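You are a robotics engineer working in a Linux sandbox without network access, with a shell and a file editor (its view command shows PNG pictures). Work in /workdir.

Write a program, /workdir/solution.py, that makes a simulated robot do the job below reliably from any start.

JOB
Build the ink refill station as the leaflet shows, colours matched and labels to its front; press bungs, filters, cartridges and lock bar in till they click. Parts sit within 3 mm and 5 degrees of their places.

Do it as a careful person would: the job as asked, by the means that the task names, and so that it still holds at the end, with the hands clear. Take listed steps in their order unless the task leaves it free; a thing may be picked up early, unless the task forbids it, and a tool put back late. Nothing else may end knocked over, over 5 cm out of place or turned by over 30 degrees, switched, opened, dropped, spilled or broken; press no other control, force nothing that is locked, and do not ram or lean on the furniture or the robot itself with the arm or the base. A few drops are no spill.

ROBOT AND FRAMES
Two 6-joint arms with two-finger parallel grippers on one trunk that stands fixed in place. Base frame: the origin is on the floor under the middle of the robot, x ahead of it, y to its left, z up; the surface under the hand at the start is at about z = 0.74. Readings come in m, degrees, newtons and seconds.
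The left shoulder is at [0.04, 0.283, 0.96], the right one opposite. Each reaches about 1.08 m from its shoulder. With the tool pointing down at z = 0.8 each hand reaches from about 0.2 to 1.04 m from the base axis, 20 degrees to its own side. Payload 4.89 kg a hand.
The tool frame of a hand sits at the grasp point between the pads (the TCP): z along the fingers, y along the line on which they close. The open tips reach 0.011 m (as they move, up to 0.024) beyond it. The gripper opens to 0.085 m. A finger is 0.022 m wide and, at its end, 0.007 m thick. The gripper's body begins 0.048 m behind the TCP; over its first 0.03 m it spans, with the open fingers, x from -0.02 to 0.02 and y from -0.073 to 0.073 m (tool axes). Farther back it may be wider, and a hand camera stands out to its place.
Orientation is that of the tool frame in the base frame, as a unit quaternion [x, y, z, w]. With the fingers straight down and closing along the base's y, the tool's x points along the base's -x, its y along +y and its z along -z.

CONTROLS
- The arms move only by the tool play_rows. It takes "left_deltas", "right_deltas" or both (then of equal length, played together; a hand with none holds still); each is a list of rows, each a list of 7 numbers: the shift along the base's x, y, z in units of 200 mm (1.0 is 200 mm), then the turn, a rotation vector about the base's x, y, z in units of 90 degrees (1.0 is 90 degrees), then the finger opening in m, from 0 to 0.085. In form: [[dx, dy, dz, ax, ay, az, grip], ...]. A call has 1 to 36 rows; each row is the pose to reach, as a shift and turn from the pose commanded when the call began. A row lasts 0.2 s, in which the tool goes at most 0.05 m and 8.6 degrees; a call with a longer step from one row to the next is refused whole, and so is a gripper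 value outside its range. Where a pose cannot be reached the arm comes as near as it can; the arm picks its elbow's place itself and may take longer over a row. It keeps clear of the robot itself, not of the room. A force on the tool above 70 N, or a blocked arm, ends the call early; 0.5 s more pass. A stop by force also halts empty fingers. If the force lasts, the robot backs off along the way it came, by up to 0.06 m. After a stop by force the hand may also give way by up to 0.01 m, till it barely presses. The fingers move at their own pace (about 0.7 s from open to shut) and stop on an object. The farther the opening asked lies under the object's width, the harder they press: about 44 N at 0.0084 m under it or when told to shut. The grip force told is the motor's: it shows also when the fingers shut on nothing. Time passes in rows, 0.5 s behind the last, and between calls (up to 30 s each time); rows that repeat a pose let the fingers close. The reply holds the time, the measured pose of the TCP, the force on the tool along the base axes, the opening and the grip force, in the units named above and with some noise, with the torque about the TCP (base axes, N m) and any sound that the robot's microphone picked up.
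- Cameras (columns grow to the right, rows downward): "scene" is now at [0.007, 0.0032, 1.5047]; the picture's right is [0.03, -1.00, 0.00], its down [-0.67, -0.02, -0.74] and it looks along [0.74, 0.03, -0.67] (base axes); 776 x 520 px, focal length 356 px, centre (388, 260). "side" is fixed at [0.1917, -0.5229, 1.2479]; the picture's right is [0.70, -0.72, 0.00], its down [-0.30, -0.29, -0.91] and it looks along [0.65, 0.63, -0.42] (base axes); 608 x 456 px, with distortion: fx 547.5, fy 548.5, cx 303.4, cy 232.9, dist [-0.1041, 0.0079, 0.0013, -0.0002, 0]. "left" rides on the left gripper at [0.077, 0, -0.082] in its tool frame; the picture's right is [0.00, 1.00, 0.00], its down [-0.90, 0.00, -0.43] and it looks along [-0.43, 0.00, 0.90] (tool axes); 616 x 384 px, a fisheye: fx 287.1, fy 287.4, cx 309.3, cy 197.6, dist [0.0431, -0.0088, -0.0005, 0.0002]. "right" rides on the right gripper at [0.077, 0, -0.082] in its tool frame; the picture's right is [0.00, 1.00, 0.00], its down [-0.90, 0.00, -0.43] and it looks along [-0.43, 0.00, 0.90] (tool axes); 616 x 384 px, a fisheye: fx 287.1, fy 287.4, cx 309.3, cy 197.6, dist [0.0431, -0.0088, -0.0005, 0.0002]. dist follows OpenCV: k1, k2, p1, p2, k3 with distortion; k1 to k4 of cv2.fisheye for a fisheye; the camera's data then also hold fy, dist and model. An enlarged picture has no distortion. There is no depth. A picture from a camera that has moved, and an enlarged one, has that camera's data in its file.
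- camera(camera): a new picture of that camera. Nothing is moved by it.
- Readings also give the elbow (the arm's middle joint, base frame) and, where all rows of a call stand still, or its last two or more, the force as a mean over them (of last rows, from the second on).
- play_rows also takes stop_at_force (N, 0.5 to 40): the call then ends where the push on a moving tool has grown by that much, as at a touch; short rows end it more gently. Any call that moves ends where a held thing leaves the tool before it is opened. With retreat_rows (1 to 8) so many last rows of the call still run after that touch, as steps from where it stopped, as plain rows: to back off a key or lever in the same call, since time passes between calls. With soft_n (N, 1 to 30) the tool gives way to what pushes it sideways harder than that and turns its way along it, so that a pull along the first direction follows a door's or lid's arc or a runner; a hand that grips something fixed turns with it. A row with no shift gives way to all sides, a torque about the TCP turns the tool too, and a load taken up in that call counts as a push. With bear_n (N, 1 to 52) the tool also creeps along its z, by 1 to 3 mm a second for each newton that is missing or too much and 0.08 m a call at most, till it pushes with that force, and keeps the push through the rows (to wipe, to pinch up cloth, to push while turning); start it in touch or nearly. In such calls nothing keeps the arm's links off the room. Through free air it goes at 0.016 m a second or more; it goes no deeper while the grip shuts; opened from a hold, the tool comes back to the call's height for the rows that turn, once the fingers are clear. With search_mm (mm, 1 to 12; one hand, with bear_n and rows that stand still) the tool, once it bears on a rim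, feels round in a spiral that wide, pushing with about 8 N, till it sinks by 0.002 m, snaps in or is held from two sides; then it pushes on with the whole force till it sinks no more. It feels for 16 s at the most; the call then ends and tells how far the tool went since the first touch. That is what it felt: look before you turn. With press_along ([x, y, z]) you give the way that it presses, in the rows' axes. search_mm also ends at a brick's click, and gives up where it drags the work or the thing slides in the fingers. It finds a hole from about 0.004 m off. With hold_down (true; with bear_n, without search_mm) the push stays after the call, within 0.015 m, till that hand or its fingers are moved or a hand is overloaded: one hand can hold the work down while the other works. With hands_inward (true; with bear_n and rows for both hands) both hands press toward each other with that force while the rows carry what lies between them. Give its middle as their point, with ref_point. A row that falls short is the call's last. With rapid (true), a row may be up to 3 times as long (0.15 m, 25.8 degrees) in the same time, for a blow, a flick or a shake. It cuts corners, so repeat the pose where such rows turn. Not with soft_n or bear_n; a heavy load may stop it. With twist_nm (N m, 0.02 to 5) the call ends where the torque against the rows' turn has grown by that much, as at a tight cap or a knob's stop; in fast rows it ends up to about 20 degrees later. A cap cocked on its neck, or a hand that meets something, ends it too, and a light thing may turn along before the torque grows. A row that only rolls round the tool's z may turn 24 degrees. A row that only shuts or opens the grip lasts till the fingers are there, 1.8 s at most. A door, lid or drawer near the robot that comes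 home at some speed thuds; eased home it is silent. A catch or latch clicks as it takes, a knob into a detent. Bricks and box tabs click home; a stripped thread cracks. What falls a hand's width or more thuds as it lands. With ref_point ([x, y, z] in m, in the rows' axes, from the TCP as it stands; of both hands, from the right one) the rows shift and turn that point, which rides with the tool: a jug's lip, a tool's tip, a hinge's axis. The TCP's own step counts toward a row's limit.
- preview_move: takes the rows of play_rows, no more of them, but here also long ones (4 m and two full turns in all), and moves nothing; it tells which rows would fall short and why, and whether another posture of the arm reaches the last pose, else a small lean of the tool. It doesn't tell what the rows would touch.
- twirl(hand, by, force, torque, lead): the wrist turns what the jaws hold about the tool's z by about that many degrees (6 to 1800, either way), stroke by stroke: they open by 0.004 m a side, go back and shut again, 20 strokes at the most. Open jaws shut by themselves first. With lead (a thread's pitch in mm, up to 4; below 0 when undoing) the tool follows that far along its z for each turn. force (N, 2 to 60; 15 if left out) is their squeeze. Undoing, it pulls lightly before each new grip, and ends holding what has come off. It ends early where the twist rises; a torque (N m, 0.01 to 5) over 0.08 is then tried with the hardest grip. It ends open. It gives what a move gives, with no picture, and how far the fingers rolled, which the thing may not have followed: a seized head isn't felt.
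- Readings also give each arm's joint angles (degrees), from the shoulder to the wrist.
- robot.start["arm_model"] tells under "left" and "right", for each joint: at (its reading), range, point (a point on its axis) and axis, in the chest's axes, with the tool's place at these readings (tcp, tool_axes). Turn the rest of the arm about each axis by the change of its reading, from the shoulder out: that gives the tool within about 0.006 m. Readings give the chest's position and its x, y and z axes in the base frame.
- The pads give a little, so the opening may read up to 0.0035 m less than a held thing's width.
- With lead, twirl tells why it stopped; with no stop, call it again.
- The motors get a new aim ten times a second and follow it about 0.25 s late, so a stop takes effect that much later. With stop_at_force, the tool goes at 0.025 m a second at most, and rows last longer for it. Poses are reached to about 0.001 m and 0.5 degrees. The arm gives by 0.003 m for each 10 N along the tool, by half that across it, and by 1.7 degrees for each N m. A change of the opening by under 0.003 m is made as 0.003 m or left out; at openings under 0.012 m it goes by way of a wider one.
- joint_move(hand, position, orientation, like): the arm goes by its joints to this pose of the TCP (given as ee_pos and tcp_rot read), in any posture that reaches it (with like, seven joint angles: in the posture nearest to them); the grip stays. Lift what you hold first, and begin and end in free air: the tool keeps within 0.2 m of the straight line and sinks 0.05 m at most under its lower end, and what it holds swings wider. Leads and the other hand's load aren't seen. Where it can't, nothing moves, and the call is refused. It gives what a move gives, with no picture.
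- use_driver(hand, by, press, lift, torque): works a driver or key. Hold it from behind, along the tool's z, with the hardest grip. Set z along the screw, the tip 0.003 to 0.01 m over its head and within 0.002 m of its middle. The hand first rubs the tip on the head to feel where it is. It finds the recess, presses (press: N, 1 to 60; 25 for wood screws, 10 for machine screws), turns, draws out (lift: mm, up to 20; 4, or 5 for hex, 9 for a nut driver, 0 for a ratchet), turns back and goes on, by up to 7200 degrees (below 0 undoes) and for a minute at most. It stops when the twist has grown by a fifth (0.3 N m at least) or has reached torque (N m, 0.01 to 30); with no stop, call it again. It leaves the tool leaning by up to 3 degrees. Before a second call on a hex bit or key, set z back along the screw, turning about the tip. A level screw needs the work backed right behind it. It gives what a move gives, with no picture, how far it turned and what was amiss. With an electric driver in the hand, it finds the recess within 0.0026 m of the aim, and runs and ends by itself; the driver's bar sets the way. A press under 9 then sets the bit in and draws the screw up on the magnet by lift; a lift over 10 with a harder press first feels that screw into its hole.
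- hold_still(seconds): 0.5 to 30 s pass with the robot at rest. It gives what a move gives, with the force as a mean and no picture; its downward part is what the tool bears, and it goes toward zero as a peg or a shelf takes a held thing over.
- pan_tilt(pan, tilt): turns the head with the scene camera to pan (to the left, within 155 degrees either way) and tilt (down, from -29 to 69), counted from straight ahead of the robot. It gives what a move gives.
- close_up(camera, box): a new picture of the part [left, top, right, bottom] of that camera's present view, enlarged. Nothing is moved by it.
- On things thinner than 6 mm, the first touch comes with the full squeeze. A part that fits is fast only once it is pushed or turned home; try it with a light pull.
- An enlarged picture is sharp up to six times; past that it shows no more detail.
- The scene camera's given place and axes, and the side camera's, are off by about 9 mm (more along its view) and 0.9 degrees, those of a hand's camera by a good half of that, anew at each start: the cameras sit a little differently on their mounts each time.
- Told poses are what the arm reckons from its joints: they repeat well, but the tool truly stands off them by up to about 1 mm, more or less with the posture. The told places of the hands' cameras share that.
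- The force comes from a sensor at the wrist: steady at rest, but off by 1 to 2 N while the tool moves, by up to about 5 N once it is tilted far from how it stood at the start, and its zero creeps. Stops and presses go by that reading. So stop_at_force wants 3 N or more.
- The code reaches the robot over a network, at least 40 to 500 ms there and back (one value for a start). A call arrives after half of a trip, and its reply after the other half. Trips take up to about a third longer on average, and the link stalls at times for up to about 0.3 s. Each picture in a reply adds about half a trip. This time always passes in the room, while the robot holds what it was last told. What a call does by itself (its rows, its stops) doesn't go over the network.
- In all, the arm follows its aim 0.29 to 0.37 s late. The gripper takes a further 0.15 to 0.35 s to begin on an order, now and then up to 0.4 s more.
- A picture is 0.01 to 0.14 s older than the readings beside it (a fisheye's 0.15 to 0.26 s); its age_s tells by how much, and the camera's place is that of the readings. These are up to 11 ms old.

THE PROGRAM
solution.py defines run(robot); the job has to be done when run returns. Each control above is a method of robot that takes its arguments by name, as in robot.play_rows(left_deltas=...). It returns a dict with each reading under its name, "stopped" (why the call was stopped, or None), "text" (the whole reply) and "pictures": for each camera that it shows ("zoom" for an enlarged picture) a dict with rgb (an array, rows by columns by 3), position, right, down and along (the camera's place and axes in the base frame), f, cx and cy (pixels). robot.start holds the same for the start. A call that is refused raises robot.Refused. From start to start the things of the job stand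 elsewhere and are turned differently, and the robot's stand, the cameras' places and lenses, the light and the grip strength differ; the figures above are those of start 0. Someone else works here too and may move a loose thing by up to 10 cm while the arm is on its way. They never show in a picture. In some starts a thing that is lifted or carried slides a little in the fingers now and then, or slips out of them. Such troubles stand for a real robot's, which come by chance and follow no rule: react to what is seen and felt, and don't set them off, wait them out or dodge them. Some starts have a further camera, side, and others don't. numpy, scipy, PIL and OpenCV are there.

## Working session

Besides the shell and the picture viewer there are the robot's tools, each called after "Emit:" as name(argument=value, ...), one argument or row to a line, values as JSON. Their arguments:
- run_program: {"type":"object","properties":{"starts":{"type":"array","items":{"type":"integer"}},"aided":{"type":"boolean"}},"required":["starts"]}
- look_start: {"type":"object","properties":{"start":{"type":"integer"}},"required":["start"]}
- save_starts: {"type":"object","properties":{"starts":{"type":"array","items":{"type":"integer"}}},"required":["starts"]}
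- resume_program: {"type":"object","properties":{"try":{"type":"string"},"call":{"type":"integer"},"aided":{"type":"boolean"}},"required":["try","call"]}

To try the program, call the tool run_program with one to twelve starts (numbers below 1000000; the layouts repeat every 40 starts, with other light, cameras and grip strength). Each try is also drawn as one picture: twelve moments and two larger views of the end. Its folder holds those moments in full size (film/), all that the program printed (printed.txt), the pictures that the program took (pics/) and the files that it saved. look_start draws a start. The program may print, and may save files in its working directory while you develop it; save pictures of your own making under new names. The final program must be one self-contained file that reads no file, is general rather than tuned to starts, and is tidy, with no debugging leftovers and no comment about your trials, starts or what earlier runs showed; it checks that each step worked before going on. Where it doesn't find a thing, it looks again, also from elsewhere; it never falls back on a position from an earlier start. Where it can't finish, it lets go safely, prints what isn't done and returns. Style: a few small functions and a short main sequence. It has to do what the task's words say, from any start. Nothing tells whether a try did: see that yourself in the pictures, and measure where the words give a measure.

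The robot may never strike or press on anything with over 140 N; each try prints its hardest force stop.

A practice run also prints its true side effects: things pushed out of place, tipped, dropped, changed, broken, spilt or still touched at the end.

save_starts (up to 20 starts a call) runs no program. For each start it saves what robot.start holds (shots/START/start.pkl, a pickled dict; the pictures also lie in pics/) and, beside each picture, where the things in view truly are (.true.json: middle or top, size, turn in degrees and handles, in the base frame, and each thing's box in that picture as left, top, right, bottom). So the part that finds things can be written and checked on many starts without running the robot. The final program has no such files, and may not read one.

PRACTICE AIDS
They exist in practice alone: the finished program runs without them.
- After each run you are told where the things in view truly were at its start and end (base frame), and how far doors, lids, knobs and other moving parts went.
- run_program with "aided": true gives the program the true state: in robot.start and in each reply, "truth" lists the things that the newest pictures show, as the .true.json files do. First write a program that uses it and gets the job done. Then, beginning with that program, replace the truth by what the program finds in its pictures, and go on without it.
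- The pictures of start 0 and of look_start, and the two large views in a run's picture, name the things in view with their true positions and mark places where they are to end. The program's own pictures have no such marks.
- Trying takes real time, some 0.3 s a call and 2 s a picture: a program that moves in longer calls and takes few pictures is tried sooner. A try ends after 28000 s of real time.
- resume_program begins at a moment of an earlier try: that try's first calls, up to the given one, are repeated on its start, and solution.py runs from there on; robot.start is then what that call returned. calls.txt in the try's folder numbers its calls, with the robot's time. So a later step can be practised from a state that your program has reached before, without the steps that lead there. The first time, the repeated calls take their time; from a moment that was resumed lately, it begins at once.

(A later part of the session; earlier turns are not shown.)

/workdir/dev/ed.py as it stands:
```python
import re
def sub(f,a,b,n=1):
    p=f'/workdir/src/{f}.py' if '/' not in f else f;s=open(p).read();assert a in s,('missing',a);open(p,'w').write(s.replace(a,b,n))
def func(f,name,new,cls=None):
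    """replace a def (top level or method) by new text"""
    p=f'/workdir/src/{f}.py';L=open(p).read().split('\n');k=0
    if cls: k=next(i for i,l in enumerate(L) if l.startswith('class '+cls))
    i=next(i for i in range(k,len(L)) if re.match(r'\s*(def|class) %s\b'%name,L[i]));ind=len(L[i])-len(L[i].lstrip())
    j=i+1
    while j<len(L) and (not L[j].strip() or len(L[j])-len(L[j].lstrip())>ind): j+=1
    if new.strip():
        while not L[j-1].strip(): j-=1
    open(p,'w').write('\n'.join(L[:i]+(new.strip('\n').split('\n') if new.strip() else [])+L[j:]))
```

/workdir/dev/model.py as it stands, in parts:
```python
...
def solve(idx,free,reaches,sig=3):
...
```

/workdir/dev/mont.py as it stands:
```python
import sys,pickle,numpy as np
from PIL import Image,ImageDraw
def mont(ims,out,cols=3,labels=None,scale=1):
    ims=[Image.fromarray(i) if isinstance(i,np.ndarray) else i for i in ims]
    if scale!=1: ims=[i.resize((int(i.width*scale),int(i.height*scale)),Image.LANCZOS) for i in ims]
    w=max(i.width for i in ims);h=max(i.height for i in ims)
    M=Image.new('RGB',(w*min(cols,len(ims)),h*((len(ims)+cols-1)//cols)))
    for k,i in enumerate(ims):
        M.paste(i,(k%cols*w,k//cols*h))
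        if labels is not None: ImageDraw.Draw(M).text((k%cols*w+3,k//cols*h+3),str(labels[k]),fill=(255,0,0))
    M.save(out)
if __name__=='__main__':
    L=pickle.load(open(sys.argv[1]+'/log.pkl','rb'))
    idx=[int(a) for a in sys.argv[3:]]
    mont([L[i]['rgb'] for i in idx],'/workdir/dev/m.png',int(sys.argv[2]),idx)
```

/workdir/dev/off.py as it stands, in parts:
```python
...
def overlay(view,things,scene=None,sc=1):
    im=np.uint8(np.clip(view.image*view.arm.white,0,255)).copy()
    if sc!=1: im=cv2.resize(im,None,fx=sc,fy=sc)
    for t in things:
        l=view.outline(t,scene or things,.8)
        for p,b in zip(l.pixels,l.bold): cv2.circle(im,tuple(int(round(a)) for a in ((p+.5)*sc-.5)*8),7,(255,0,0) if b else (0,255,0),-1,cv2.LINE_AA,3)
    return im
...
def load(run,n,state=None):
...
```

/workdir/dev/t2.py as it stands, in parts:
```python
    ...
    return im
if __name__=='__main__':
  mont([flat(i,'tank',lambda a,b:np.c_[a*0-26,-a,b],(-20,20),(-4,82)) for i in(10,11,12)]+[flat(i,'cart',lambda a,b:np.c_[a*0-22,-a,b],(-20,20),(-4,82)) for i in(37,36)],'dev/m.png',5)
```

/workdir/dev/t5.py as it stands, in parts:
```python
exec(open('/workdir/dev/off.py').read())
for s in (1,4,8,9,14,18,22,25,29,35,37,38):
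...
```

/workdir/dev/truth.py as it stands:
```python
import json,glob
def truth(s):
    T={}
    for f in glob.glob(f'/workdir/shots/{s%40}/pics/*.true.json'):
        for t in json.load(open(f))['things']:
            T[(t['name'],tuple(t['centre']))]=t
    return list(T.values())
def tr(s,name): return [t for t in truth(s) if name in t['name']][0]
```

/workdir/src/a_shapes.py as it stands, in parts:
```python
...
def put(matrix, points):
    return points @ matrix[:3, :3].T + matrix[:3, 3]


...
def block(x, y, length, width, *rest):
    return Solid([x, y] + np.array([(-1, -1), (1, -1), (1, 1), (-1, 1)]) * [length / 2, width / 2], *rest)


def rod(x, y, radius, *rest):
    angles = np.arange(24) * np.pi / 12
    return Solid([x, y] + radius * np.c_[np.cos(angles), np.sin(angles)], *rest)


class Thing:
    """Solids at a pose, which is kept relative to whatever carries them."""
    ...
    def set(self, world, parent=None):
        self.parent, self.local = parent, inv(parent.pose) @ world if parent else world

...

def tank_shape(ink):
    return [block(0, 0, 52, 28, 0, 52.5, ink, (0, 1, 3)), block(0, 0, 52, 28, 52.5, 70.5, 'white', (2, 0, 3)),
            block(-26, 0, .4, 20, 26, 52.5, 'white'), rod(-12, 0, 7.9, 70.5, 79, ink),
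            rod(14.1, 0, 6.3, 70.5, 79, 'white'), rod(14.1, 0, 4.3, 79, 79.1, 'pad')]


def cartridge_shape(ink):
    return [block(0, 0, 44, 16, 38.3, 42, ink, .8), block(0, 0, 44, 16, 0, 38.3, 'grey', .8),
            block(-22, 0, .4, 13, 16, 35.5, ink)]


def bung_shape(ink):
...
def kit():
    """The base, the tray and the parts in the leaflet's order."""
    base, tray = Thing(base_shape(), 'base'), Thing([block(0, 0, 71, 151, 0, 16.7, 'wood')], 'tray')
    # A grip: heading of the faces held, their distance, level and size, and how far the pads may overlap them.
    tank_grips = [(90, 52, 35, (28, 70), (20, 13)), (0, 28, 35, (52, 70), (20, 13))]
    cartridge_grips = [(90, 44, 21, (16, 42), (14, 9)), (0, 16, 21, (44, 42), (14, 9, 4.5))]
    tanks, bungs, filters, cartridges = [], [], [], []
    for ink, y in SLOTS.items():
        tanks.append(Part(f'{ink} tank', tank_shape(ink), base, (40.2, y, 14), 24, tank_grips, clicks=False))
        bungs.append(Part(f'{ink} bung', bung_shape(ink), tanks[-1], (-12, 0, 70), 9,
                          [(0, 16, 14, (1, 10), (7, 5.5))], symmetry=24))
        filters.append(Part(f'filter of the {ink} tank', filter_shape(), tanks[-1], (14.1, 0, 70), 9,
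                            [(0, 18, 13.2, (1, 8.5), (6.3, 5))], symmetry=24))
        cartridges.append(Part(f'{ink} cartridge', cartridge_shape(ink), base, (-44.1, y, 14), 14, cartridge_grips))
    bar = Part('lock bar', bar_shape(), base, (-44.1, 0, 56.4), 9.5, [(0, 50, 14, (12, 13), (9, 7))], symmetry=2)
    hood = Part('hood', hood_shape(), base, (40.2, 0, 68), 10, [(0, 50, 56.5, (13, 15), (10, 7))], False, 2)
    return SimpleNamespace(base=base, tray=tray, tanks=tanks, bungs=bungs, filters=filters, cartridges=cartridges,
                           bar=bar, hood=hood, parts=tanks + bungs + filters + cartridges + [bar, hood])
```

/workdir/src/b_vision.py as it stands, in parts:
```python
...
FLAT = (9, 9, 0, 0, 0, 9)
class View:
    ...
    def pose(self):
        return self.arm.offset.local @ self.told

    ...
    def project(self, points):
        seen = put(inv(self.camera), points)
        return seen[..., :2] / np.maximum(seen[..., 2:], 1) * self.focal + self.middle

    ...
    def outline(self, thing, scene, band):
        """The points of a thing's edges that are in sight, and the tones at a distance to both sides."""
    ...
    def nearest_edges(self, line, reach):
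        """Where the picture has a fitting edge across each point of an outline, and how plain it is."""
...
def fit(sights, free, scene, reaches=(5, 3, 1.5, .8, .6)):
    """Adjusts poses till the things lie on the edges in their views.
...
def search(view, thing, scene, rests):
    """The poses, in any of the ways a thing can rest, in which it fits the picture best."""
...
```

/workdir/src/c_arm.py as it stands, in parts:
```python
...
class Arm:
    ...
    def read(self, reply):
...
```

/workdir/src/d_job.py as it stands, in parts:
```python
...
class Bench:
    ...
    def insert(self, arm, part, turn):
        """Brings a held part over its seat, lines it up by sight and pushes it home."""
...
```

Emit:
run_program(
  starts=[33,4,22],
)

```text
start 33: the program ran to its end; ended at 937 s after 438 calls; force stops 0; side effects: none; picture: runs/009_start33/film.png
truly, at the start (base frame, m): refill station base middle [0.853, 0.05, 0.779], turned -107.0 degrees; black ink tank middle [0.756, 0.328, 0.779], turned -68.0 degrees; cyan ink tank middle [0.765, 0.223, 0.779], turned -126.0 degrees; magenta ink tank middle [0.834, 0.419, 0.779], turned -86.0 degrees; yellow ink tank middle [0.854, 0.29, 0.779], turned -82.0 degrees; clear dust hood middle [1.024, 0.297, 0.772], turned -97.0 degrees; black rubber bung middle [0.903, -0.175, 0.758], turned -94.0 degrees; white air filter middle [0.941, -0.141, 0.76], turned -94.0 degrees; black refill cartridge middle [0.84, -0.257, 0.761], turned -77.0 degrees; cyan rubber bung middle [0.898, -0.247, 0.758], turned -94.0 degrees; white air filter middle [0.939, -0.177, 0.76], turned -94.0 degrees; cyan refill cartridge middle [0.75, -0.103, 0.761], turned -91.0 degrees; magenta rubber bung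 middle [0.905, -0.139, 0.758], turned -94.0 degrees; white air filter middle [0.937, -0.213, 0.76], turned -94.0 degrees; magenta refill cartridge middle [0.814, -0.093, 0.761], turned -94.0 degrees; yellow rubber bung middle [0.901, -0.211, 0.758], turned -94.0 degrees
truly, at the end (base frame, m): refill station base middle [0.696, 0.057, 0.779], turned -90.0 degrees; black ink tank middle [0.737, 0.108, 0.793], turned -90.0 degrees; cyan ink tank middle [0.737, 0.074, 0.793], turned -90.0 degrees; magenta ink tank middle [0.736, 0.04, 0.793], turned -91.0 degrees; yellow ink tank middle [0.736, 0.006, 0.793], turned -90.0 degrees; clear dust hood middle [0.736, 0.056, 0.84], turned -90.0 degrees; black rubber bung middle [0.725, 0.108, 0.834], turned -104.0 degrees; white air filter middle [0.75, 0.006, 0.837], turned -106.0 degrees; black refill cartridge middle [0.653, 0.108, 0.775], turned -90.0 degrees; cyan rubber bung middle [0.725, 0.074, 0.834], turned -89.0 degrees; white air filter middle [0.751, 0.108, 0.837], turned -90.0 degrees; cyan refill cartridge middle [0.652, 0.074, 0.775], turned -90.0 degrees; magenta rubber bung middle [0.724, 0.04, 0.834], turned -106.0 degrees; white air filter middle [0.751, 0.074, 0.837], turned -92.0 degrees; magenta refill cartridge middle [0.652, 0.04, 0.775], turned -90.0 degrees; yellow rubber bung middle [0.724, 0.006, 0.834], turned -90.0 degrees

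start 4: the program ran to its end; ended at 231 s after 111 calls; force stops 0; side effects: none; picture: runs/009_start4/film.png
truly, at the start (base frame, m): refill station base middle [0.943, 0.045, 0.779], turned -96.0 degrees; black ink tank middle [0.734, 0.226, 0.779], turned -73.0 degrees; cyan ink tank middle [0.916, 0.181, 0.779], turned -89.0 degrees; magenta ink tank middle [0.872, 0.368, 0.779], turned -66.0 degrees; yellow ink tank middle [0.775, 0.294, 0.779], turned -49.0 degrees; clear dust hood middle [0.95, 0.344, 0.772], turned -91.0 degrees; black rubber bung middle [0.882, -0.132, 0.758], turned -92.0 degrees; white air filter middle [0.919, -0.098, 0.76], turned -92.0 degrees; black refill cartridge middle [0.869, -0.277, 0.761], turned -59.0 degrees; cyan rubber bung middle [0.879, -0.204, 0.758], turned -92.0 degrees; white air filter middle [0.918, -0.134, 0.76], turned -92.0 degrees; cyan refill cartridge middle [0.706, -0.032, 0.761], turned -73.0 degrees; magenta rubber bung middle [0.883, -0.096, 0.758], turned -92.0 degrees; white air filter middle [0.917, -0.17, 0.76], turned -92.0 degrees; magenta refill cartridge middle [0.747, -0.091, 0.761], turned -114.0 degrees; yellow rubber bung middle [0.881, -0.168, 0.758], turned -92.0 degrees
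truly, at the end (base frame, m): refill station base middle [0.695, 0.055, 0.779], turned -90.0 degrees; black ink tank middle [0.735, 0.106, 0.793], turned -90.0 degrees; cyan ink tank middle [0.843, 0.134, 0.779], turned -91.0 degrees; magenta ink tank middle [0.872, 0.368, 0.779], turned -66.0 degrees; yellow ink tank middle [0.775, 0.294, 0.779], turned -49.0 degrees; clear dust hood middle [0.95, 0.344, 0.772], turned -91.0 degrees; black rubber bung middle [0.882, -0.132, 0.758], turned -92.0 degrees; white air filter middle [0.919, -0.098, 0.76], turned -92.0 degrees; black refill cartridge middle [0.869, -0.277, 0.761], turned -59.0 degrees; cyan rubber bung middle [0.879, -0.204, 0.758], turned -92.0 degrees; white air filter middle [0.918, -0.134, 0.76], turned -92.0 degrees; cyan refill cartridge middle [0.661, -0.12, 0.761], turned -90.0 degrees; magenta rubber bung middle [0.883, -0.096, 0.758], turned -92.0 degrees; white air filter middle [0.917, -0.17, 0.76], turned -92.0 degrees; magenta refill cartridge middle [0.747, -0.091, 0.761], turned -114.0 degrees; yellow rubber bung middle [0.881, -0.168, 0.758], turned -92.0 degrees
orm((piece[-1] - self.pose)[:3, 3]) > 12:
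       ~~~~~~~~~^^^^^^^^^^^^^^^^^^
  File "solution.py", line 520, in play
    self.read(reply)
    ~~~~~~~~~^^^^^^^
  File "solution.py", line 507, in read
    raise Setback('it slipped out of the fingers')
<run_path>.Setback: it slipped out of the fingers

start 22: the program ran to its end; ended at 413 s after 218 calls; force stops 0; side effects: none; picture: runs/009_start22/film.png
truly, at the start (base frame, m): refill station base middle [0.909, 0.048, 0.779], turned -84.0 degrees; black ink tank middle [0.764, 0.277, 0.779], turned -103.0 degrees; cyan ink tank middle [0.741, 0.1, 0.779], turned -54.0 degrees; magenta ink tank middle [0.765, 0.4, 0.779], turned -116.0 degrees; yellow ink tank middle [0.87, 0.208, 0.779], turned -51.0 degrees; clear dust hood middle [0.959, 0.29, 0.772], turned -85.0 degrees; black rubber bung middle [0.899, -0.193, 0.758], turned -93.0 degrees; white air filter middle [0.937, -0.158, 0.76], turned -93.0 degrees; black refill cartridge middle [0.757, -0.119, 0.761], turned -51.0 degrees; cyan rubber bung middle [0.896, -0.265, 0.758], turned -93.0 degrees; white air filter middle [0.935, -0.194, 0.76], turned -93.0 degrees; cyan refill cartridge middle [0.738, -0.047, 0.761], turned -88.0 degrees; magenta rubber bung middle [0.901, -0.157, 0.758], turned -93.0 degrees; white air filter middle [0.934, -0.23, 0.76], turned -93.0 degrees; magenta refill cartridge middle [0.938, -0.088, 0.761], turned -109.0 degrees; yellow rubber bung middle [0.898, -0.229, 0.758], turned -93.0 degrees
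truly, at the end (base frame, m): refill station base middle [0.699, 0.056, 0.779], turned -90.0 degrees; black ink tank middle [0.74, 0.107, 0.793], turned -90.0 degrees; cyan ink tank middle [0.74, 0.073, 0.793], turned -90.0 degrees; magenta ink tank middle [0.739, 0.039, 0.793], turned -90.0 degrees; yellow ink tank middle [0.74, 0.005, 0.793], turned -91.0 degrees; clear dust hood middle [0.959, 0.29, 0.772], turned -85.0 degrees; black rubber bung middle [0.728, 0.107, 0.834], turned -91.0 degrees; white air filter middle [0.937, -0.158, 0.76], turned -93.0 degrees; black refill cartridge middle [0.757, -0.119, 0.761], turned -51.0 degrees; cyan rubber bung middle [0.728, 0.073, 0.834], turned -89.0 degrees; white air filter middle [0.935, -0.194, 0.76], turned -93.0 degrees; cyan refill cartridge middle [0.661, -0.14, 0.761], turned -90.0 degrees; magenta rubber bung middle [0.848, -0.189, 0.748], turned -177.0 degrees; white air filter middle [0.934, -0.23, 0.76], turned -93.0 degrees; magenta refill cartridge middle [0.938, -0.088, 0.761], turned -109.0 degrees; yellow rubber bung middle [0.898, -0.229, 0.758], turned -93.0 degrees
orm((piece[-1] - self.pose)[:3, 3]) > 12:
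       ~~~~~~~~~^^^^^^^^^^^^^^^^^^
  File "solution.py", line 520, in play
    self.read(reply)
    ~~~~~~~~~^^^^^^^
  File "solution.py", line 507, in read
    raise Setback('it slipped out of the fingers')
<run_path>.Setback: it slipped out of the fingers
```

```bash
cd /workdir; f=runs/009_start33/log.txt; grep -E 'calib|pads|END' $f; sed -n '/INSTALL..*black tank/,$p' $f | grep -v '^   #\|^    h' | sed 's/ now .*//; s/-0\.0\b/0/g; s/ 0\.0\b/ 0/g' | cut -c1-135 | awk '/^(INSTALL|  plan|  refit|   pushed)/' | grep -v 'base True' | head -120
```

```text
  pads [-1.4 -1.2 -5.2 0.1 -0.3 0.5] 0.80
  calib right [-1.03 -1.05 -5.2   0.17 -0.4   0.6 ] dz -1.50 [853.1 50.5 740.0 0.0 0.0 -16.4]
  pads [-3.7 -3.2 -2.8 -0.3 -0.3 -0.2] 0.83
  calib left [-3.4  -3.41 -2.75 -0.43 -0.41 -0.08] dz -0.16 [852.0 49.8 740.0 0.0 0.0 -16.8]
END real 1263 cpu 71
INSTALL ['black tank'] real 238 cpu 46
  plan black tank ('left', 52.0, '[755.7 327.7 808.7 0 0 -68.2]', '[730.2 106.2 822.7 0 0 -90.0]')
  refit #76 black tank True 0.90/174 d [-0.6 -0.9 0 0 0 0.2]
  refit #81 base False 0.25/301 d [-0.1 1.2 0 0 0 -0.8]
  refit #89 black tank True 0.58/141 d [-1.9 -4.3 1.0 -3.9 1.4 -1.1]
   pushed [-0.1 -0.6 0 -0.1 -0.1 -0.1] h 0.04
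  refit #110 black tank True 0.79/90 d [-2.8 0.9 0 0 0 0.5]
INSTALL ['cyan tank'] real 316 cpu 50
  plan cyan tank ('left', 52.0, '[764.4 222.6 808.7 0 0 53.6]', '[737.1 71.4 822.7 0 0 88.1]')
  refit #113 cyan tank True 0.85/173 d [-0.5 0.5 0 0 0 0.3]
  refit #120 cyan tank True 0.60/181 d [0.9 -0.1 -0.4 -1.2 -0.6 -0.4]
   pushed [-0.5 0.1 -0.2 -0.2 0.1 0.2] h 0.17
  refit #125 cyan tank True 0.79/155 d [-0.2 0.5 0 0 0 -0.5]
INSTALL ['magenta tank'] real 349 cpu 52
  plan magenta tank ('left', 52.0, '[833.5 418.5 808.7 0 0 -86.0]', '[734.9 38.7 822.7 0 0 -90.7]')
  refit #128 magenta tank True 0.88/174 d [-0.5 -0.9 0 0 0 0.3]
  refit #135 magenta tank True 0.54/152 d [1.8 -2.5 -0.7 -1.2 -1.0 0.6]
   pushed [0.1 -1.4 -0.2 -0.1 -0.1 -0.2] h 0.18
  refit #140 magenta tank True 0.88/97 d [-1.1 0.7 0 0 0 0]
INSTALL ['yellow tank'] real 390 cpu 53
  plan yellow tank ('left', 52.0, '[853.3 289.6 808.7 0 0 -82.3]', '[735.5 3.6 822.7 0 0 -92.0]')
  refit #142 yellow tank True 0.87/173 d [0.0 -1.0 0 0 0 0.2]
  refit #149 yellow tank True 0.56/145 d [0.1 -1.8 -0.2 -1.3 0.1 -0.2]
   pushed [-0.2 -0.5 0 0 -0.2 -0.4] h 0.03
  refit #154 yellow tank True 0.87/105 d [-1.1 0.7 0 0 0 0.7]
INSTALL ['black bung'] real 421 cpu 55
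  plan black bung ('right', 16.0, '[901.6 -175.2 783.3 0.5 -5.0 11.3]', '[723.7 106.9 858.3 -0.1 -5.0 -1.7]')
  refit #157 black bung True 0.99/36 d [-0.9 0.2 0 0 0 -0.8]
  refit #166 black tank True 0.83/91 d [2.4 -0.6 0 0 0 -0.4]
  refit #166 black bung True 0.85/12 d [-0.6 0.8 1.9 3.1 -0.5 0]
   pushed [1.1 0.5 -0.7 -0.1 -0.8 -0.2] h 0.60
  refit #189 black tank True 0.88/120 d [0.2 -0.3 0 0 0 -0.2]
  refit #189 black bung True 0.86/28 d [0.8 0 0 0 0 0.3]
INSTALL ['cyan bung'] real 499 cpu 56
  plan cyan bung ('right', 16.0, '[898.8 -246.7 783.4 0 0 -3.7]', '[724.4 74.1 858.4 0 0 -0.8]')
  refit #191 cyan bung True 1.00/35 d [-0.8 0.2 0 0 0 -0.9]
  refit #198 cyan tank True 0.80/113 d [-0.3 -0.7 0 0 0 0.1]
  refit #198 cyan bung True 0.67/16 d [-0.6 1.1 1.8 4.3 0.1 0]
   pushed [-0.3 0.7 -0.4 0 0.1 -0.3] h 0.41
  refit #203 cyan tank True 0.93/134 d [0.6 0.5 0 0 0 0.4]
  refit #203 cyan bung True 0.90/28 d [0.7 0 0 0 0 0.5]
INSTALL ['magenta bung'] real 540 cpu 57
  plan magenta bung ('right', 16.0, '[903.9 -139.3 783.3 0.5 -5.0 11.3]', '[721.7 40.1 858.3 0 -5.0 -0.4]')
  refit #205 magenta bung True 1.00/36 d [0.3 0 0 0 0 0.3]
  refit #212 magenta tank True 0.70/110 d [0.8 -0.5 0 0 0 -0.5]
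  refit #212 magenta bung True 0.53/14 d [0.1 -0.1 0 -0.1 -0.1 0]
   pushed [-0.5 0.3 -0.2 0 -0.3 -0.2] h 0.27
  refit #217 magenta tank True 0.82/131 d [0.3 0.3 0 0 0 0.5]
  refit #217 magenta bung True 0.86/28 d [0.8 0 0 0 0 0.3]
INSTALL ['yellow bung'] real 585 cpu 58
  plan yellow bung ('right', 16.0, '[899.3 -210.7 783.3 -0.2 -5.0 -3.7]', '[721.1 5.8 858.3 0 -5.0 0.3]')
  refit #219 yellow bung True 1.00/36 d [0.1 0.3 0 0 0 0]
  refit #226 yellow tank True 0.65/111 d [0.5 -0.8 0 0 0 -0.8]
  refit #226 yellow bung True 0.71/15 d [-0.1 0 0.1 0.3 -0.1 0]
   pushed [-1.0 0.1 -0.5 0.2 -0.5 0] h 0.63
  refit #231 yellow tank True 0.81/136 d [0.6 0.1 0 0 0 -0.3]
  refit #231 yellow bung True 0.86/28 d [0.7 0 0 0 0 0.8]
INSTALL ['filter of the black tank'] real 631 cpu 58
  plan filter of the black tank ('right', 18.0, '[935.8 -176.9 782.2 -0.3 -10.0 -3.7]', '[747.3 108.1 857.2 0 -10.0 -0.5]')
  refit #233 filter of the black tank True 0.88/36 d [-1.1 0 0 0 0 -0.4]
  refit #240 black tank True 0.83/72 d [-0.1 0.3 0 0 0 0]
  refit #240 filter of the black tank True 0.61/18 d [1.9 0 0.5 -0.4 -8.1 0]
   pushed [0.4 0.3 -0.8 0 -0.8 0] h 0.75
  refit #263 black tank True 0.82/54 d [0.5 -0.2 0 0 0 0.2]
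  refit #263 filter of the black tank True 1.00/5 d [1.3 -0.1 0 0 0 0]
INSTALL ['filter of the cyan tank'] real 714 cpu 59
  plan filter of the cyan tank ('right', 18.0, '[935.2 -213.0 782.4 -0.2 -5.0 -3.7]', '[749.1 73.4 857.4 0 -5.0 -0.4]')
  refit #265 filter of the cyan tank True 1.00/34 d [-1.1 0.1 0 0 0 1.5]
  refit #272 cyan tank True 0.81/63 d [0.4 -0.1 0 0 0 0]
  refit #272 filter of the cyan tank True 0.69/16 d [0.3 -0.1 1.1 0.6 -3.3 0]
   pushed [0.8 0.4 -0.7 0 -0.3 0] h 0.60
  refit #277 cyan tank True 0.94/48 d [-0.1 -0.1 0 0 0 0.2]
  refit #277 filter of the cyan tank True 1.00/3 d [1.1 0 0 0 0 0]
INSTALL ['filter of the magenta tank'] real 752 cpu 60
  plan filter of the magenta tank ('right', 18.0, '[932.9 -248.9 782.4 -0.2 -5.0 -3.7]', '[748.7 39.7 857.4 0 -5.0 -0.3]')
  refit #279 filter of the magenta tank True 1.00/34 d [-0.9 0 0 0 0 -0.6]
  refit #286 magenta tank True 0.79/67 d [0.0 -0.2 0 0 0 0]
  refit #286 filter of the magenta tank True 0.70/15 d [0.1 -0.1 1.0 0.6 -3.1 0]
   pushed [0.1 0.3 -0.9 0 0 0.4] h 0.89
  refit #291 magenta tank True 0.69/50 d [-0.1 0.2 0 0 0 0]
  refit #291 filter of the magenta tank True 1.00/3 d [0.9 0 0 0 0 0]
INSTALL ['filter of the yellow tank'] real 794 cpu 61
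  plan filter of the yellow tank ('right', 18.0, '[939.9 -141.6 782.4 0.5 -5.0 11.3]', '[748.6 5.2 857.4 0 -5.0 -0.7]')
  refit #293 filter of the yellow tank True 1.00/34 d [-0.9 0.3 0 0 0 -0.3]
  refit #300 yellow tank True 0.65/66 d [0.1 0.2 0 0 0 0]
  refit #300 filter of the yellow tank True 0.73/15 d [-0.2 0 1.3 0.8 -2.8 0]
   pushed [0.2 0.6 -1.4 0.5 0 0.1] h 1.34
  refit #305 yellow tank True 0.67/52 d [0.0 -0.2 0 0 0 0.4]
  refit #305 filter of the yellow tank True 1.00/3 d [1.0 0 0 0 0 0.1]
INSTALL ['black cartridge'] real 832 cpu 62
  plan black cartridge ('right', 44.0, '[840.3 -256.9 793.0 0 0 -77.2]', '[652.4 108.4 807.0 0 0 -90.4]')
  refit #307 black cartridge True 0.98/76 d [-0.3 -0.2 0 0 0 -0.2]
  refit #314 black cartridge True 0.75/80 d [-0.1 0.5 0.3 0.4 0.1 -0.1]
   pushed [0.2 0.5 0.3 0.1 -0.1 0.1] h -0.31
  refit #337 black cartridge True 0.84/68 d [0.1 0.1 0 0 0 0]
INSTALL ['cyan cartridge'] real 933 cpu 64
  plan cyan cartridge ('right', 16.0, '[750.0 -102.7 790.4 0 0 -1.3]', '[652.5 74.0 804.4 0 0 -0.3]')
  refit #339 cyan cartridge True 0.82/83 d [0.3 0.1 0 0 0 0.1]
  refit #346 cyan cartridge True 0.73/92 d [-0.8 0.1 1.2 0.2 0.4 0.3]
   pushed [-0.3 0 -0.1 0.1 -0.1 0.1] h 0.05
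  refit #351 cyan cartridge True 0.66/79 d [0.1 0 0 0 0 0]
INSTALL ['magenta cartridge'] real 983 cpu 65
  plan magenta cartridge ('right', 16.0, '[814.8 -93.2 790.4 0 0 -3.5]', '[652.7 40.0 804.4 0 0 -0.4]')
  refit #353 magenta cartridge True 0.93/83 d [0.4 -0.1 0 0 0 0]
  refit #360 magenta cartridge True 0.83/92 d [-0.3 -0.2 1.0 -0.2 0.3 0]
   pushed [-0.3 0.4 0.3 0 -0.1 0.2] h -0.26
  refit #365 magenta cartridge True 0.69/79 d [0.0 0 0 0 0 0]
INSTALL ['yellow cartridge'] real 1032 cpu 66
  plan yellow cartridge ('right', 44.0, '[763.4 -153.0 793.0 0 0 -71.0]', '[652.2 6.5 807.0 0 0 -90.3]')
  refit #367 yellow cartridge True 0.97/76 d [-0.3 -0.6 0 0 0 0]
  refit #374 yellow cartridge True 0.60/92 d [-0.1 0 -0.5 0.5 -0.2 0.2]
   pushed [0.2 -0.1 0.2 0 -0.2 0.1] h -0.24
  refit #379 yellow cartridge True 0.80/85 d [0 0 0 0 0 0.1]
INSTALL ['lock bar'] real 1082 cpu 69
  plan lock bar ('right', 50.0, '[993.1 -132.9 771.4 -0.7 -20.0 -3.9]', '[650.2 57.1 827.8 0 -20.0 -0.3]')
  refit #381 lock bar True 0.55/130 d [0.6 -0.2 0 0 0 0]
  refit #388 lock bar False 0.46/108 d [-0.5 -0.1 0.7 0 0.4 0.2]
   pushed [-0.2 0.1 -0.1 0.1 -0.5 0.1] h 0.16
  refit #411 lock bar True 0.58/76 d [0.7 -0.2 0 0 0 0]
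INSTALL ['hood'] real 1174 cpu 70
```

```bash
cd /workdir; python3 - <<'E'
import re
L=open('runs/009_start33/log.txt').read().split('\n')
for i,l in enumerate(L):
    if l.startswith('INSTALL'): print('\n'+l[8:30],end=' ')
    if l.startswith('    h') or l.startswith('   pushed') and not L[i-1].startswith('    h'):
        m=re.search(r'F \[(.*?)\]',L[i-1])
        if m:
            F=eval(m.group(1))
            if abs(F[2])>2 or 'click' in L[i-1]: print(l.split()[-1],F,'CLICK' if 'click' in L[i-1] else '',end='; ')
print()
print(set(re.findall(r"\{'[^{]*click[^}]*\}",'\n'.join(L))))
E
for s in 4 22; do grep -B5 SETBACK runs/009_start$s/log.txt | cut -c1-260; done
```

```text
['black tank'] real 23 0.14 (1.1, -2.9, 3.9) ; 0.14 (0.0, -2.6, 8.1) ; 0.04 (-0.5, -2.4, 10.0) ; 0.04 (-1.4, -1.9, 13.9) ; 
['cyan tank'] real 316 0.17 (-0.2, 0.9, 3.1) ; 
['magenta tank'] real  0.18 (-4.0, 1.7, 3.9) ; 
['yellow tank'] real 3 0.03 (-0.4, -0.9, 3.7) ; 
['black bung'] real 42 7.60 (1.6, -0.7, 3.2) ; 7.10 (1.4, -0.9, 5.6) ; 6.90 (2.4, -2.1, 7.9) ; 6.60 (2.4, -0.7, 9.2) ; 6.30 (2.6, -0.9, 11.0) ; 6.00 (1.9, -2.6, 13.0) ; 4.80 (1.2, -3.0, 14.5) ; 4.50 (0.8, -1.8, 16.1) ; 4.30 (0.2, -3.7, 18.2) ; 0.70 (1.9, -1.6, 14.1) ; 0.70 (0.9, -3.8, 17.2) ; 0.70 (0.5, -2.3, 18.9) ; 0.70 (-0.4, -4.6, 22.3) ; 0.60 (-0.8, -3.4, 23.9) ; 0.60 (-1.5, -3.6, 27.7) ; 0.60 (-1.9, -3.9, 29.1) ; 0.60 (-2.7, -4.3, 32.3) ; 
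['cyan bung'] real 499 0.41 (-3.7, -2.1, 19.3) ; 
['magenta bung'] real  0.27 (-3.6, -2.4, 18.1) ; 
['yellow bung'] real 5 0.63 (-1.3, -1.9, 18.2) ; 
['filter of the black  2.45 (0.5, 0.0, 2.4) ; 2.35 (0.3, -0.3, 4.6) ; 2.25 (-0.2, -0.5, 7.8) ; 2.25 (-0.4, -0.8, 9.6) ; 2.15 (-1.1, -1.6, 12.8) ; 2.15 (-1.7, -1.8, 14.9) ; 0.95 (-3.1, -2.3, 16.7) ; 0.95 (-2.4, -2.5, 18.1) ; 0.95 (-2.8, -2.8, 21.7) ; 0.95 (-3.1, -3.1, 23.2) ; 0.85 (-4.1, -3.8, 26.7) ; 0.85 (-4.2, -3.9, 28.3) ; 0.85 (-5.0, -4.4, 31.6) ; 0.75 (-5.2, -2.8, 33.0) ; 
['filter of the cyan t 0.60 (-4.0, -2.4, 19.0) ; 
['filter of the magent 0.89 (-4.2, -1.8, 18.5) ; 
['filter of the yellow 1.34 (-4.1, -2.4, 18.8) ; 
['black cartridge'] re 9.99 (0.1, -1.9, 3.7) ; 8.49 (-0.9, -3.9, 7.7) ; 5.89 (-1.0, -4.2, 7.0) ; 5.39 (-1.8, -4.4, 9.2) ; 4.89 (-2.0, -4.8, 11.1) ; 4.39 (-2.7, -5.2, 13.0) ; 3.99 (-3.1, -5.6, 14.9) ; -0.01 (-2.2, -5.1, 10.2) ; -0.11 (-3.6, -6.0, 13.8) ; -0.11 (-3.7, -6.0, 15.8) ; -0.11 (-4.3, -6.6, 19.8) ; -0.11 (-4.8, -6.9, 21.5) ; -0.21 (-5.9, -7.7, 25.5) ; -0.21 (-6.4, -6.0, 26.9) ; -0.21 (-6.6, -8.0, 29.1) ; -0.31 (-7.7, -7.1, 33.0) ; 
['cyan cartridge'] rea 0.05 (-3.7, -3.2, 18.9) ; 
['magenta cartridge']  -0.26 (-4.2, -3.1, 18.3) ; 
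['yellow cartridge'] r -0.24 (-3.5, -2.8, 20.2) ; 
['lock bar'] real 1082 1.26 (0.8, -1.0, 4.3) ; 1.16 (0.2, -1.6, 8.1) ; 1.16 (2.6, -1.1, 9.5) ; 1.16 (-0.2, -2.1, 11.7) ; 1.06 (1.6, -2.1, 15.1) ; 1.06 (1.3, -2.4, 17.2) ; 0.86 (0.9, -3.1, 20.5) ; 0.16 (0.3, -4.7, 21.5) ; 0.16 (-0.5, -3.9, 24.7) ; 0.16 (-0.8, -4.3, 26.6) ; 0.16 (-1.5, -4.7, 30.2) ; 0.16 (-4.7, -5.9, 32.7) ; 
['hood'] real 1174 cpu 0.22 (-0.4, 1.9, 5.0) ; 0.22 (-0.5, 2.0, 6.7) ; 0.22 (0.4, 0.4, 8.6) ; 0.22 (-1.3, -0.9, 10.6) ; 0.22 (-2.3, -0.4, 15.0) ; 
set()
  refit #107 cyan tank True 0.75/172 d [0.5 -0.7 0.0 0.0 0.0 -0.0] now [915.0 180.3 740.0 0.0 0.0 0.4]
   #108 t225 l n13 [915.8 180.1 810.4] F [0.7, 0.5, 0.7] w61.2 {'stop_at_force': 10} 
   #109 t227 l n2 [915.8 180.1 810.5] F [0.8, 0.4, 0.5] w52.0  
   #110 t229 l n4 [915.6 180.4 829.9] F [0.6, 0.5, -1.1] w52.0  
   #111 t231 l n12 [785.7 102.1 921.2] F [0.7, 0.6, 0.3] w16.0  {'stopped': 'stopped in row 10 (left hand): the held thing left the tool; the commanded pose is now the meas', 'heard': 'thud'}
SETBACK it slipped out of the fingers
  refit #214 magenta bung True 1.00/36 d [0.1 -0.2 0.0 0.0 0.0 0.0] now [-17.9 53.8 9.0 0.0 0.0 0.0]
   #215 t407 r n10 [ 899.4 -157.1  785.3] F [-0.1, -0.6, -0.4] w24.1 {'stop_at_force': 10} 
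   #216 t409 r n2 [ 899.4 -157.1  785.3] F [0.3, -0.6, -0.5] w14.8  
   #217 t410 r n4 [ 899.7 -157.   805.5] F [-0.2, -0.3, -0.5] w14.8  
   #218 t413 r n13 [769.   -9.4 897.2] F [0.0, -0.2, -0.4] w0.0  {'stopped': 'stopped in row 11 (right hand): the held thing left the tool; the commanded pose is now the mea', 'heard': 'thud'}
SETBACK it slipped out of the fingers
```

View /workdir/runs/009_start33/film.png

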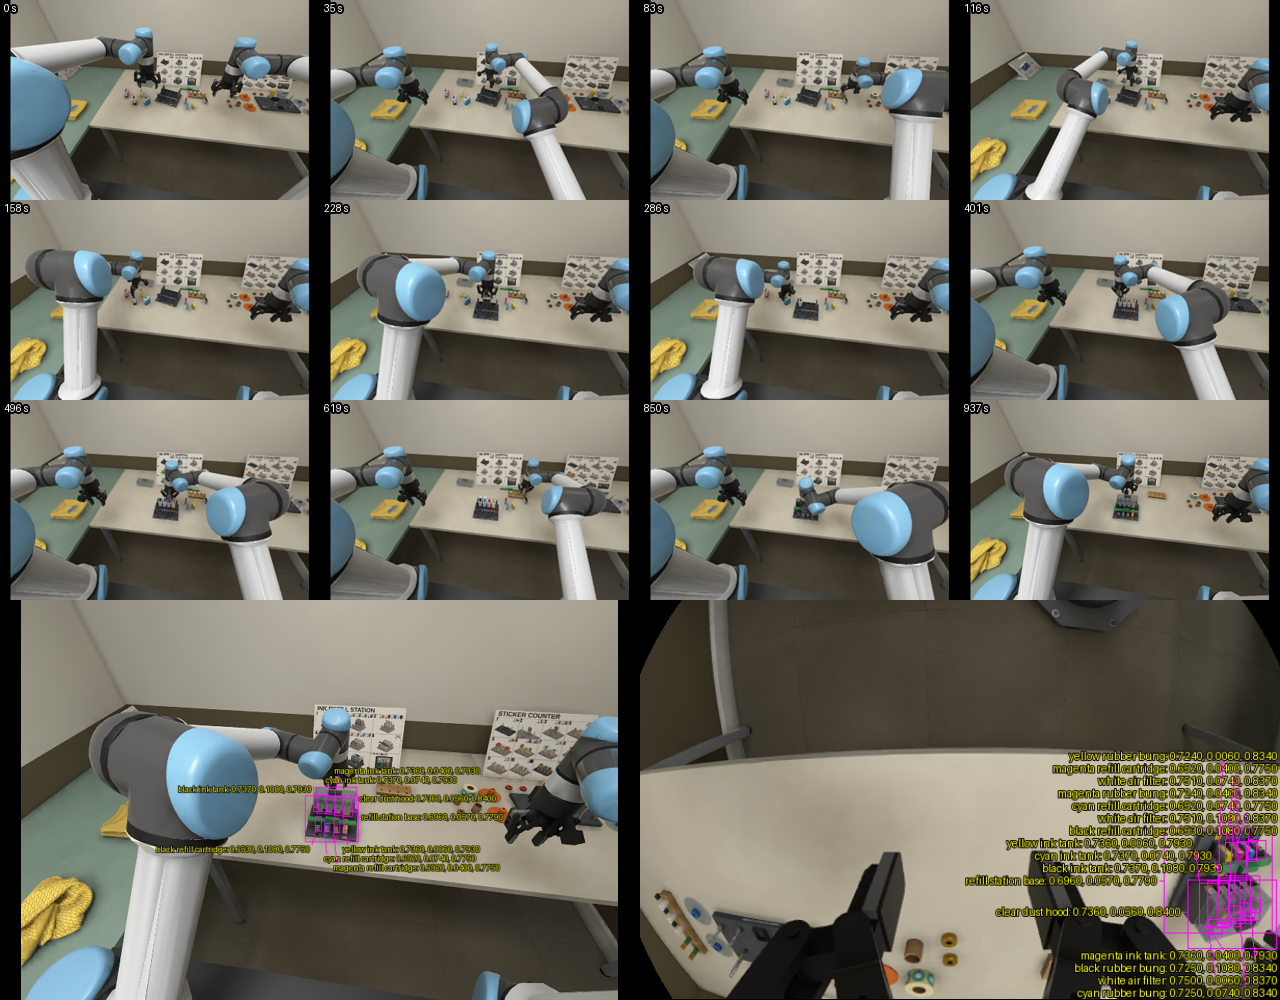

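```bash
cd /workdir; grep -ho "'heard': '[^']*'" runs/009*/log.txt | sort | uniq -c; grep -h "heard" runs/009_start33/log.txt | cut -c1-90 | head -30; grep -h -A3 "stop_at_force': 10" runs/009_start33/log.txt | grep ' n2 ' | awk '{printf "%s ",$NF}'; python3 -c "
import sys;sys.path.insert(0,'dev')
from truth import *
print([(t['name'][-9:],t['size']) for t in truth(1) if 'cyan' in t['name'] or 'hood' in t['name'] or 'filter' in t['name']])"
cat > dev/pf.py <<'E'
exec(open('/workdir/dev/off.py').read())
import re
from scipy.spatial import cKDTree
def groups(runs,key):
    G=[]
    for run in runs:
        L=open(f'runs/{run}/log.txt').read();d={}
        for n,name in re.findall(r'refit #(\d+) (.*?) True',L):
            if re.search(key,name): d.setdefault(name,[]).append(int(n))
        for name,ns in d.items():
            vs=[load(run,n) for n in ns[:2]];T=vs[-1][1]
            if len(vs)==2: G.append(([v for v,_ in vs],T[name].pose,[x for x in T.values() if x.known and x is not T[name]],name.split()[0]))
    return G
def pfit(G,shape,P,sig=1.):
    P=dict(P);P0=dict(P);K=list(P);poses=[g[1] for g in G]
    for reach in(2,1.5,1,.8):
        H=np.eye(len(K))/sig**2*3;b=np.array([P[k]-P0[k] for k in K])/sig**2*3;E=[]
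        for gi,(vs,_,scene,ink) in enumerate(G):
            t=Thing(shape(SimpleNamespace(**P),ink));t.set(poses[gi]);fit([(v,t) for v in vs],[(t,FLAT)],scene,(reach*1.5,reach));poses[gi]=t.pose;J=[];r=[];w=[]
            for v in vs:
                l=v.outline(t,scene,.8);q,pl=v.nearest_edges(l,reach);f=lambda X:((v.project(X)-q)*l.normals).sum(1)/l.scale
                r0=f(l.points);cols=[]
                for k in K:
                    u=Thing(shape(SimpleNamespace(**{**P,k:P[k]+.003}),ink));u.set(t.pose);X=v.outline(u,[],.8).points;d,i=cKDTree(X).query(l.points)
                    cols.append(np.where(d<.01,(f(X[i])-r0)/.003,0))
                own=put(inv(t.pose),l.points)
                for e in(pose(x=.01),pose(y=.01),pose(rz=.01)): cols.append((f(put(t.pose@e,own))-r0)/.01)
                J.append(np.array(cols).T);r.append(r0);w.append(l.weight*pl/(1+(r0/(reach/2))**2)**2)
            J,r,w=map(np.concatenate,(J,r,w));A=J.T*w@J;g=J.T@(w*r);n=len(K);S=A[:n,n:]@inv(A[n:,n:]+np.eye(3)*.01)
            H+=A[:n,:n]-S@A[n:,:n];b+=g[:n]-S@g[n:];E+=list(abs(r[w>.2]))
        d=-np.linalg.solve(H,b)
        for k,x in zip(K,d): P[k]+=x
    print(len(G),'med %.3f'%np.median(E),{k:round(float(v),2) for k,v in P.items()})
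if __name__=='__main__':
  R=['009_start33','009_start22','009_start4']
  pfit(groups(R,r'^\w+ tank'),lambda p,ink:[block(0,0,p.L,p.W,0,p.z1,ink,(0,p.b0,p.b)),block(0,0,p.L,p.W,p.z1,p.z2,'white',(p.b1,0,p.b)),block(-p.L/2,0,.4,p.lw,p.l0,p.z1,'white'),rod(p.x1,0,p.r1,p.z2,p.z3,ink),rod(p.x2,0,p.r2,p.z2,p.z4,'white'),rod(p.x2,0,p.r3,p.z4,p.z4+.1,'pad')],
     dict(L=52,W=27,z1=52.6,z2=70.5,b0=1,b=3,b1=2,lw=20.1,l0=26,x1=-12,r1=7.9,z3=79,x2=14.1,r2=6.3,z4=79,r3=4.3))
  pfit(groups(R,'cartr'),lambda p,ink:[block(0,0,p.L,p.W,p.z1,p.z2,ink,p.b),block(0,0,p.L2,p.W2,0,p.z1,'grey',.8),block(-22,0,.4,p.lw,p.l0,p.l1,ink)],dict(L=44,W=16,z1=38.3,z2=42,b=.8,L2=44,W2=16,lw=13,l0=16,l1=35.5))
  pfit(groups(R,'bar'),lambda p,ink:[block(0,0,p.W,p.L,0,p.z1,'green'),block(0,0,p.w,50,p.z1,p.z2,'green',1.5),rod(0,p.y,p.r,p.z1,p.z1+.1,'black'),rod(0,-p.y,p.r,p.z1,p.z1+.1,'black')],dict(W=18,L=178.2,z1=7.6,z2=20.5,w=12.3,y=80.3,r=3.5))
E
python3 dev/pf.py
```

```text
     15 'heard': 'snap'
      2 'heard': 'thud'
   #178 t424 r n2 [720.7 107.8 860.4] F [1.9, -1.6, 14.1] w15.7  {'heard': 'snap'}
   #199 t464 r n14 [724.3  73.7 860.3] F [-3.7, -2.1, 19.3] w15.7 {'stop_at_force': 30} {'
   #213 t493 r n13 [722.6  39.7 860.2] F [-3.6, -2.4, 18.1] w15.7 {'stop_at_force': 30} {'
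   #227 t522 r n14 [722.    5.5 860.1] F [-1.3, -1.9, 18.2] w15.7 {'stop_at_force': 30} {'
   #252 t565 r n2 [746.1 107.5 858.7] F [-3.1, -2.3, 16.7] w17.9  {'heard': 'snap'}
   #273 t605 r n14 [748.4  73.7 859.1] F [-4.0, -2.4, 19.0] w17.9 {'stop_at_force': 30} {'
   #287 t634 r n14 [748.3  39.6 859.8] F [-4.2, -1.8, 18.5] w17.6 {'stop_at_force': 30} {'
   #301 t664 r n14 [748.3   5.6 860.2] F [-4.1, -2.4, 18.8] w17.6 {'stop_at_force': 30} {'
   #325 t711 r n2 [652.9 107.8 808.6] F [-2.2, -5.1, 10.2] w44.0  {'heard': 'snap'}
   #347 t755 r n16 [653.6  73.9 805.4] F [-3.7, -3.2, 18.9] w16.0 {'stop_at_force': 30} {'
   #361 t787 r n16 [653.1  40.2 805.5] F [-4.2, -3.1, 18.3] w16.0 {'stop_at_force': 30} {'
   #375 t821 r n16 [652.    6.2 808.3] F [-3.5, -2.8, 20.2] w44.0 {'stop_at_force': 30} {'
   #403 t871 r n2 [650.9  56.9 829.2] F [0.3, -4.7, 21.5] w49.9  {'heard': 'snap'}
w5.1 w20.0 w52.0 w52.0 w52.0 w57.9 w52.0 w52.0 w57.9 w52.0 w52.0 w57.9 w14.7 w14.7 w14.7 w14.7 w17.9 w17.9 w17.6 w17.6 w44.0 w16.0 w16.0 w44.0 w49.9 w49.9 [(' ink tank', [0.028, 0.052, 0.079]), ('dust hood', [0.156, 0.065, 0.064]), ('ir filter', [0.018, 0.018, 0.023]), ('bber bung', [0.016, 0.016, 0.019]), ('ir filter', [0.018, 0.018, 0.023]), ('cartridge', [0.016, 0.044, 0.042]), ('ir filter', [0.018, 0.018, 0.023])]
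10 med 0.072 {'L': 51.68, 'W': 27.52, 'z1': 53.47, 'z2': 70.34, 'b0': 1.05, 'b': 2.57, 'b1': 1.67, 'lw': 20.24, 'l0': 26.7, 'x1': -12.08, 'r1': 7.77, 'z3': 79.52, 'x2': 13.94, 'r2': 6.26, 'z4': 79.48, 'r3': 4.17}
6 med 0.082 {'L': 43.95, 'W': 15.83, 'z1': 38.74, 'z2': 41.94, 'b': 0.69, 'L2': 43.89, 'W2': 16.16, 'lw': 13.16, 'l0': 16.28, 'l1': 36.09}
1 med 0.141 {'W': 17.77, 'L': 178.26, 'z1': 7.91, 'z2': 20.72, 'w': 12.31, 'y': 80.3, 'r': 3.49}
```

```bash
cd /workdir; python3 - <<'E'
import sys;sys.path.insert(0,'/workdir/dev')
from ed import *
func('a_shapes','tank_shape','''
def tank_shape(ink):
    return [block(0, 0, 51.8, 27.6, 0, 53.4, ink, (0, 1, 2.6)), block(-25.9, 0, .4, 20.2, 26.6, 53.4, 'white'),
            block(0, 0, 51.8, 27.6, 53.4, 70.3, 'white', (1.7, 0, 2.6)), rod(-12, 0, 7.8, 70.3, 79.4, ink),
            rod(14, 0, 6.3, 70.3, 79.4, 'white'), rod(14, 0, 4.2, 79.4, 79.5, 'pad')]
''')
func('a_shapes','cartridge_shape','''
def cartridge_shape(ink):
    return [block(0, 0, 44, 15.9, 38.7, 42, ink, .7), block(0, 0, 44, 15.9, 0, 38.7, 'grey', .7),
            block(-22, 0, .4, 13.1, 16.2, 36, ink)]
''')
sub('a_shapes','(14.1, 0, 70), 9','(14, 0, 70.4), 9');sub('a_shapes','(-12, 0, 70), 9','(-12, 0, 70.4), 9')
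E
cat > dev/t4.py <<'E'
exec(open('/workdir/dev/off.py').read())
ims=[]
for n,name in((120,'cyan tank'),(166,'black bung'),(212,'magenta bung'),(240,'filter of the black tank'),(286,'filter of the magenta tank'),(388,'lock bar')):
    v,T=load('009_start33',n);t=T[name];S=[x for x in T.values() if x.known];ims.append(overlay(v,[t,t.holder],S)[60:540,40:580])
mont(ims,'dev/m.png',3)
E
python3 dev/t4.py
```

```text
(no output)
```

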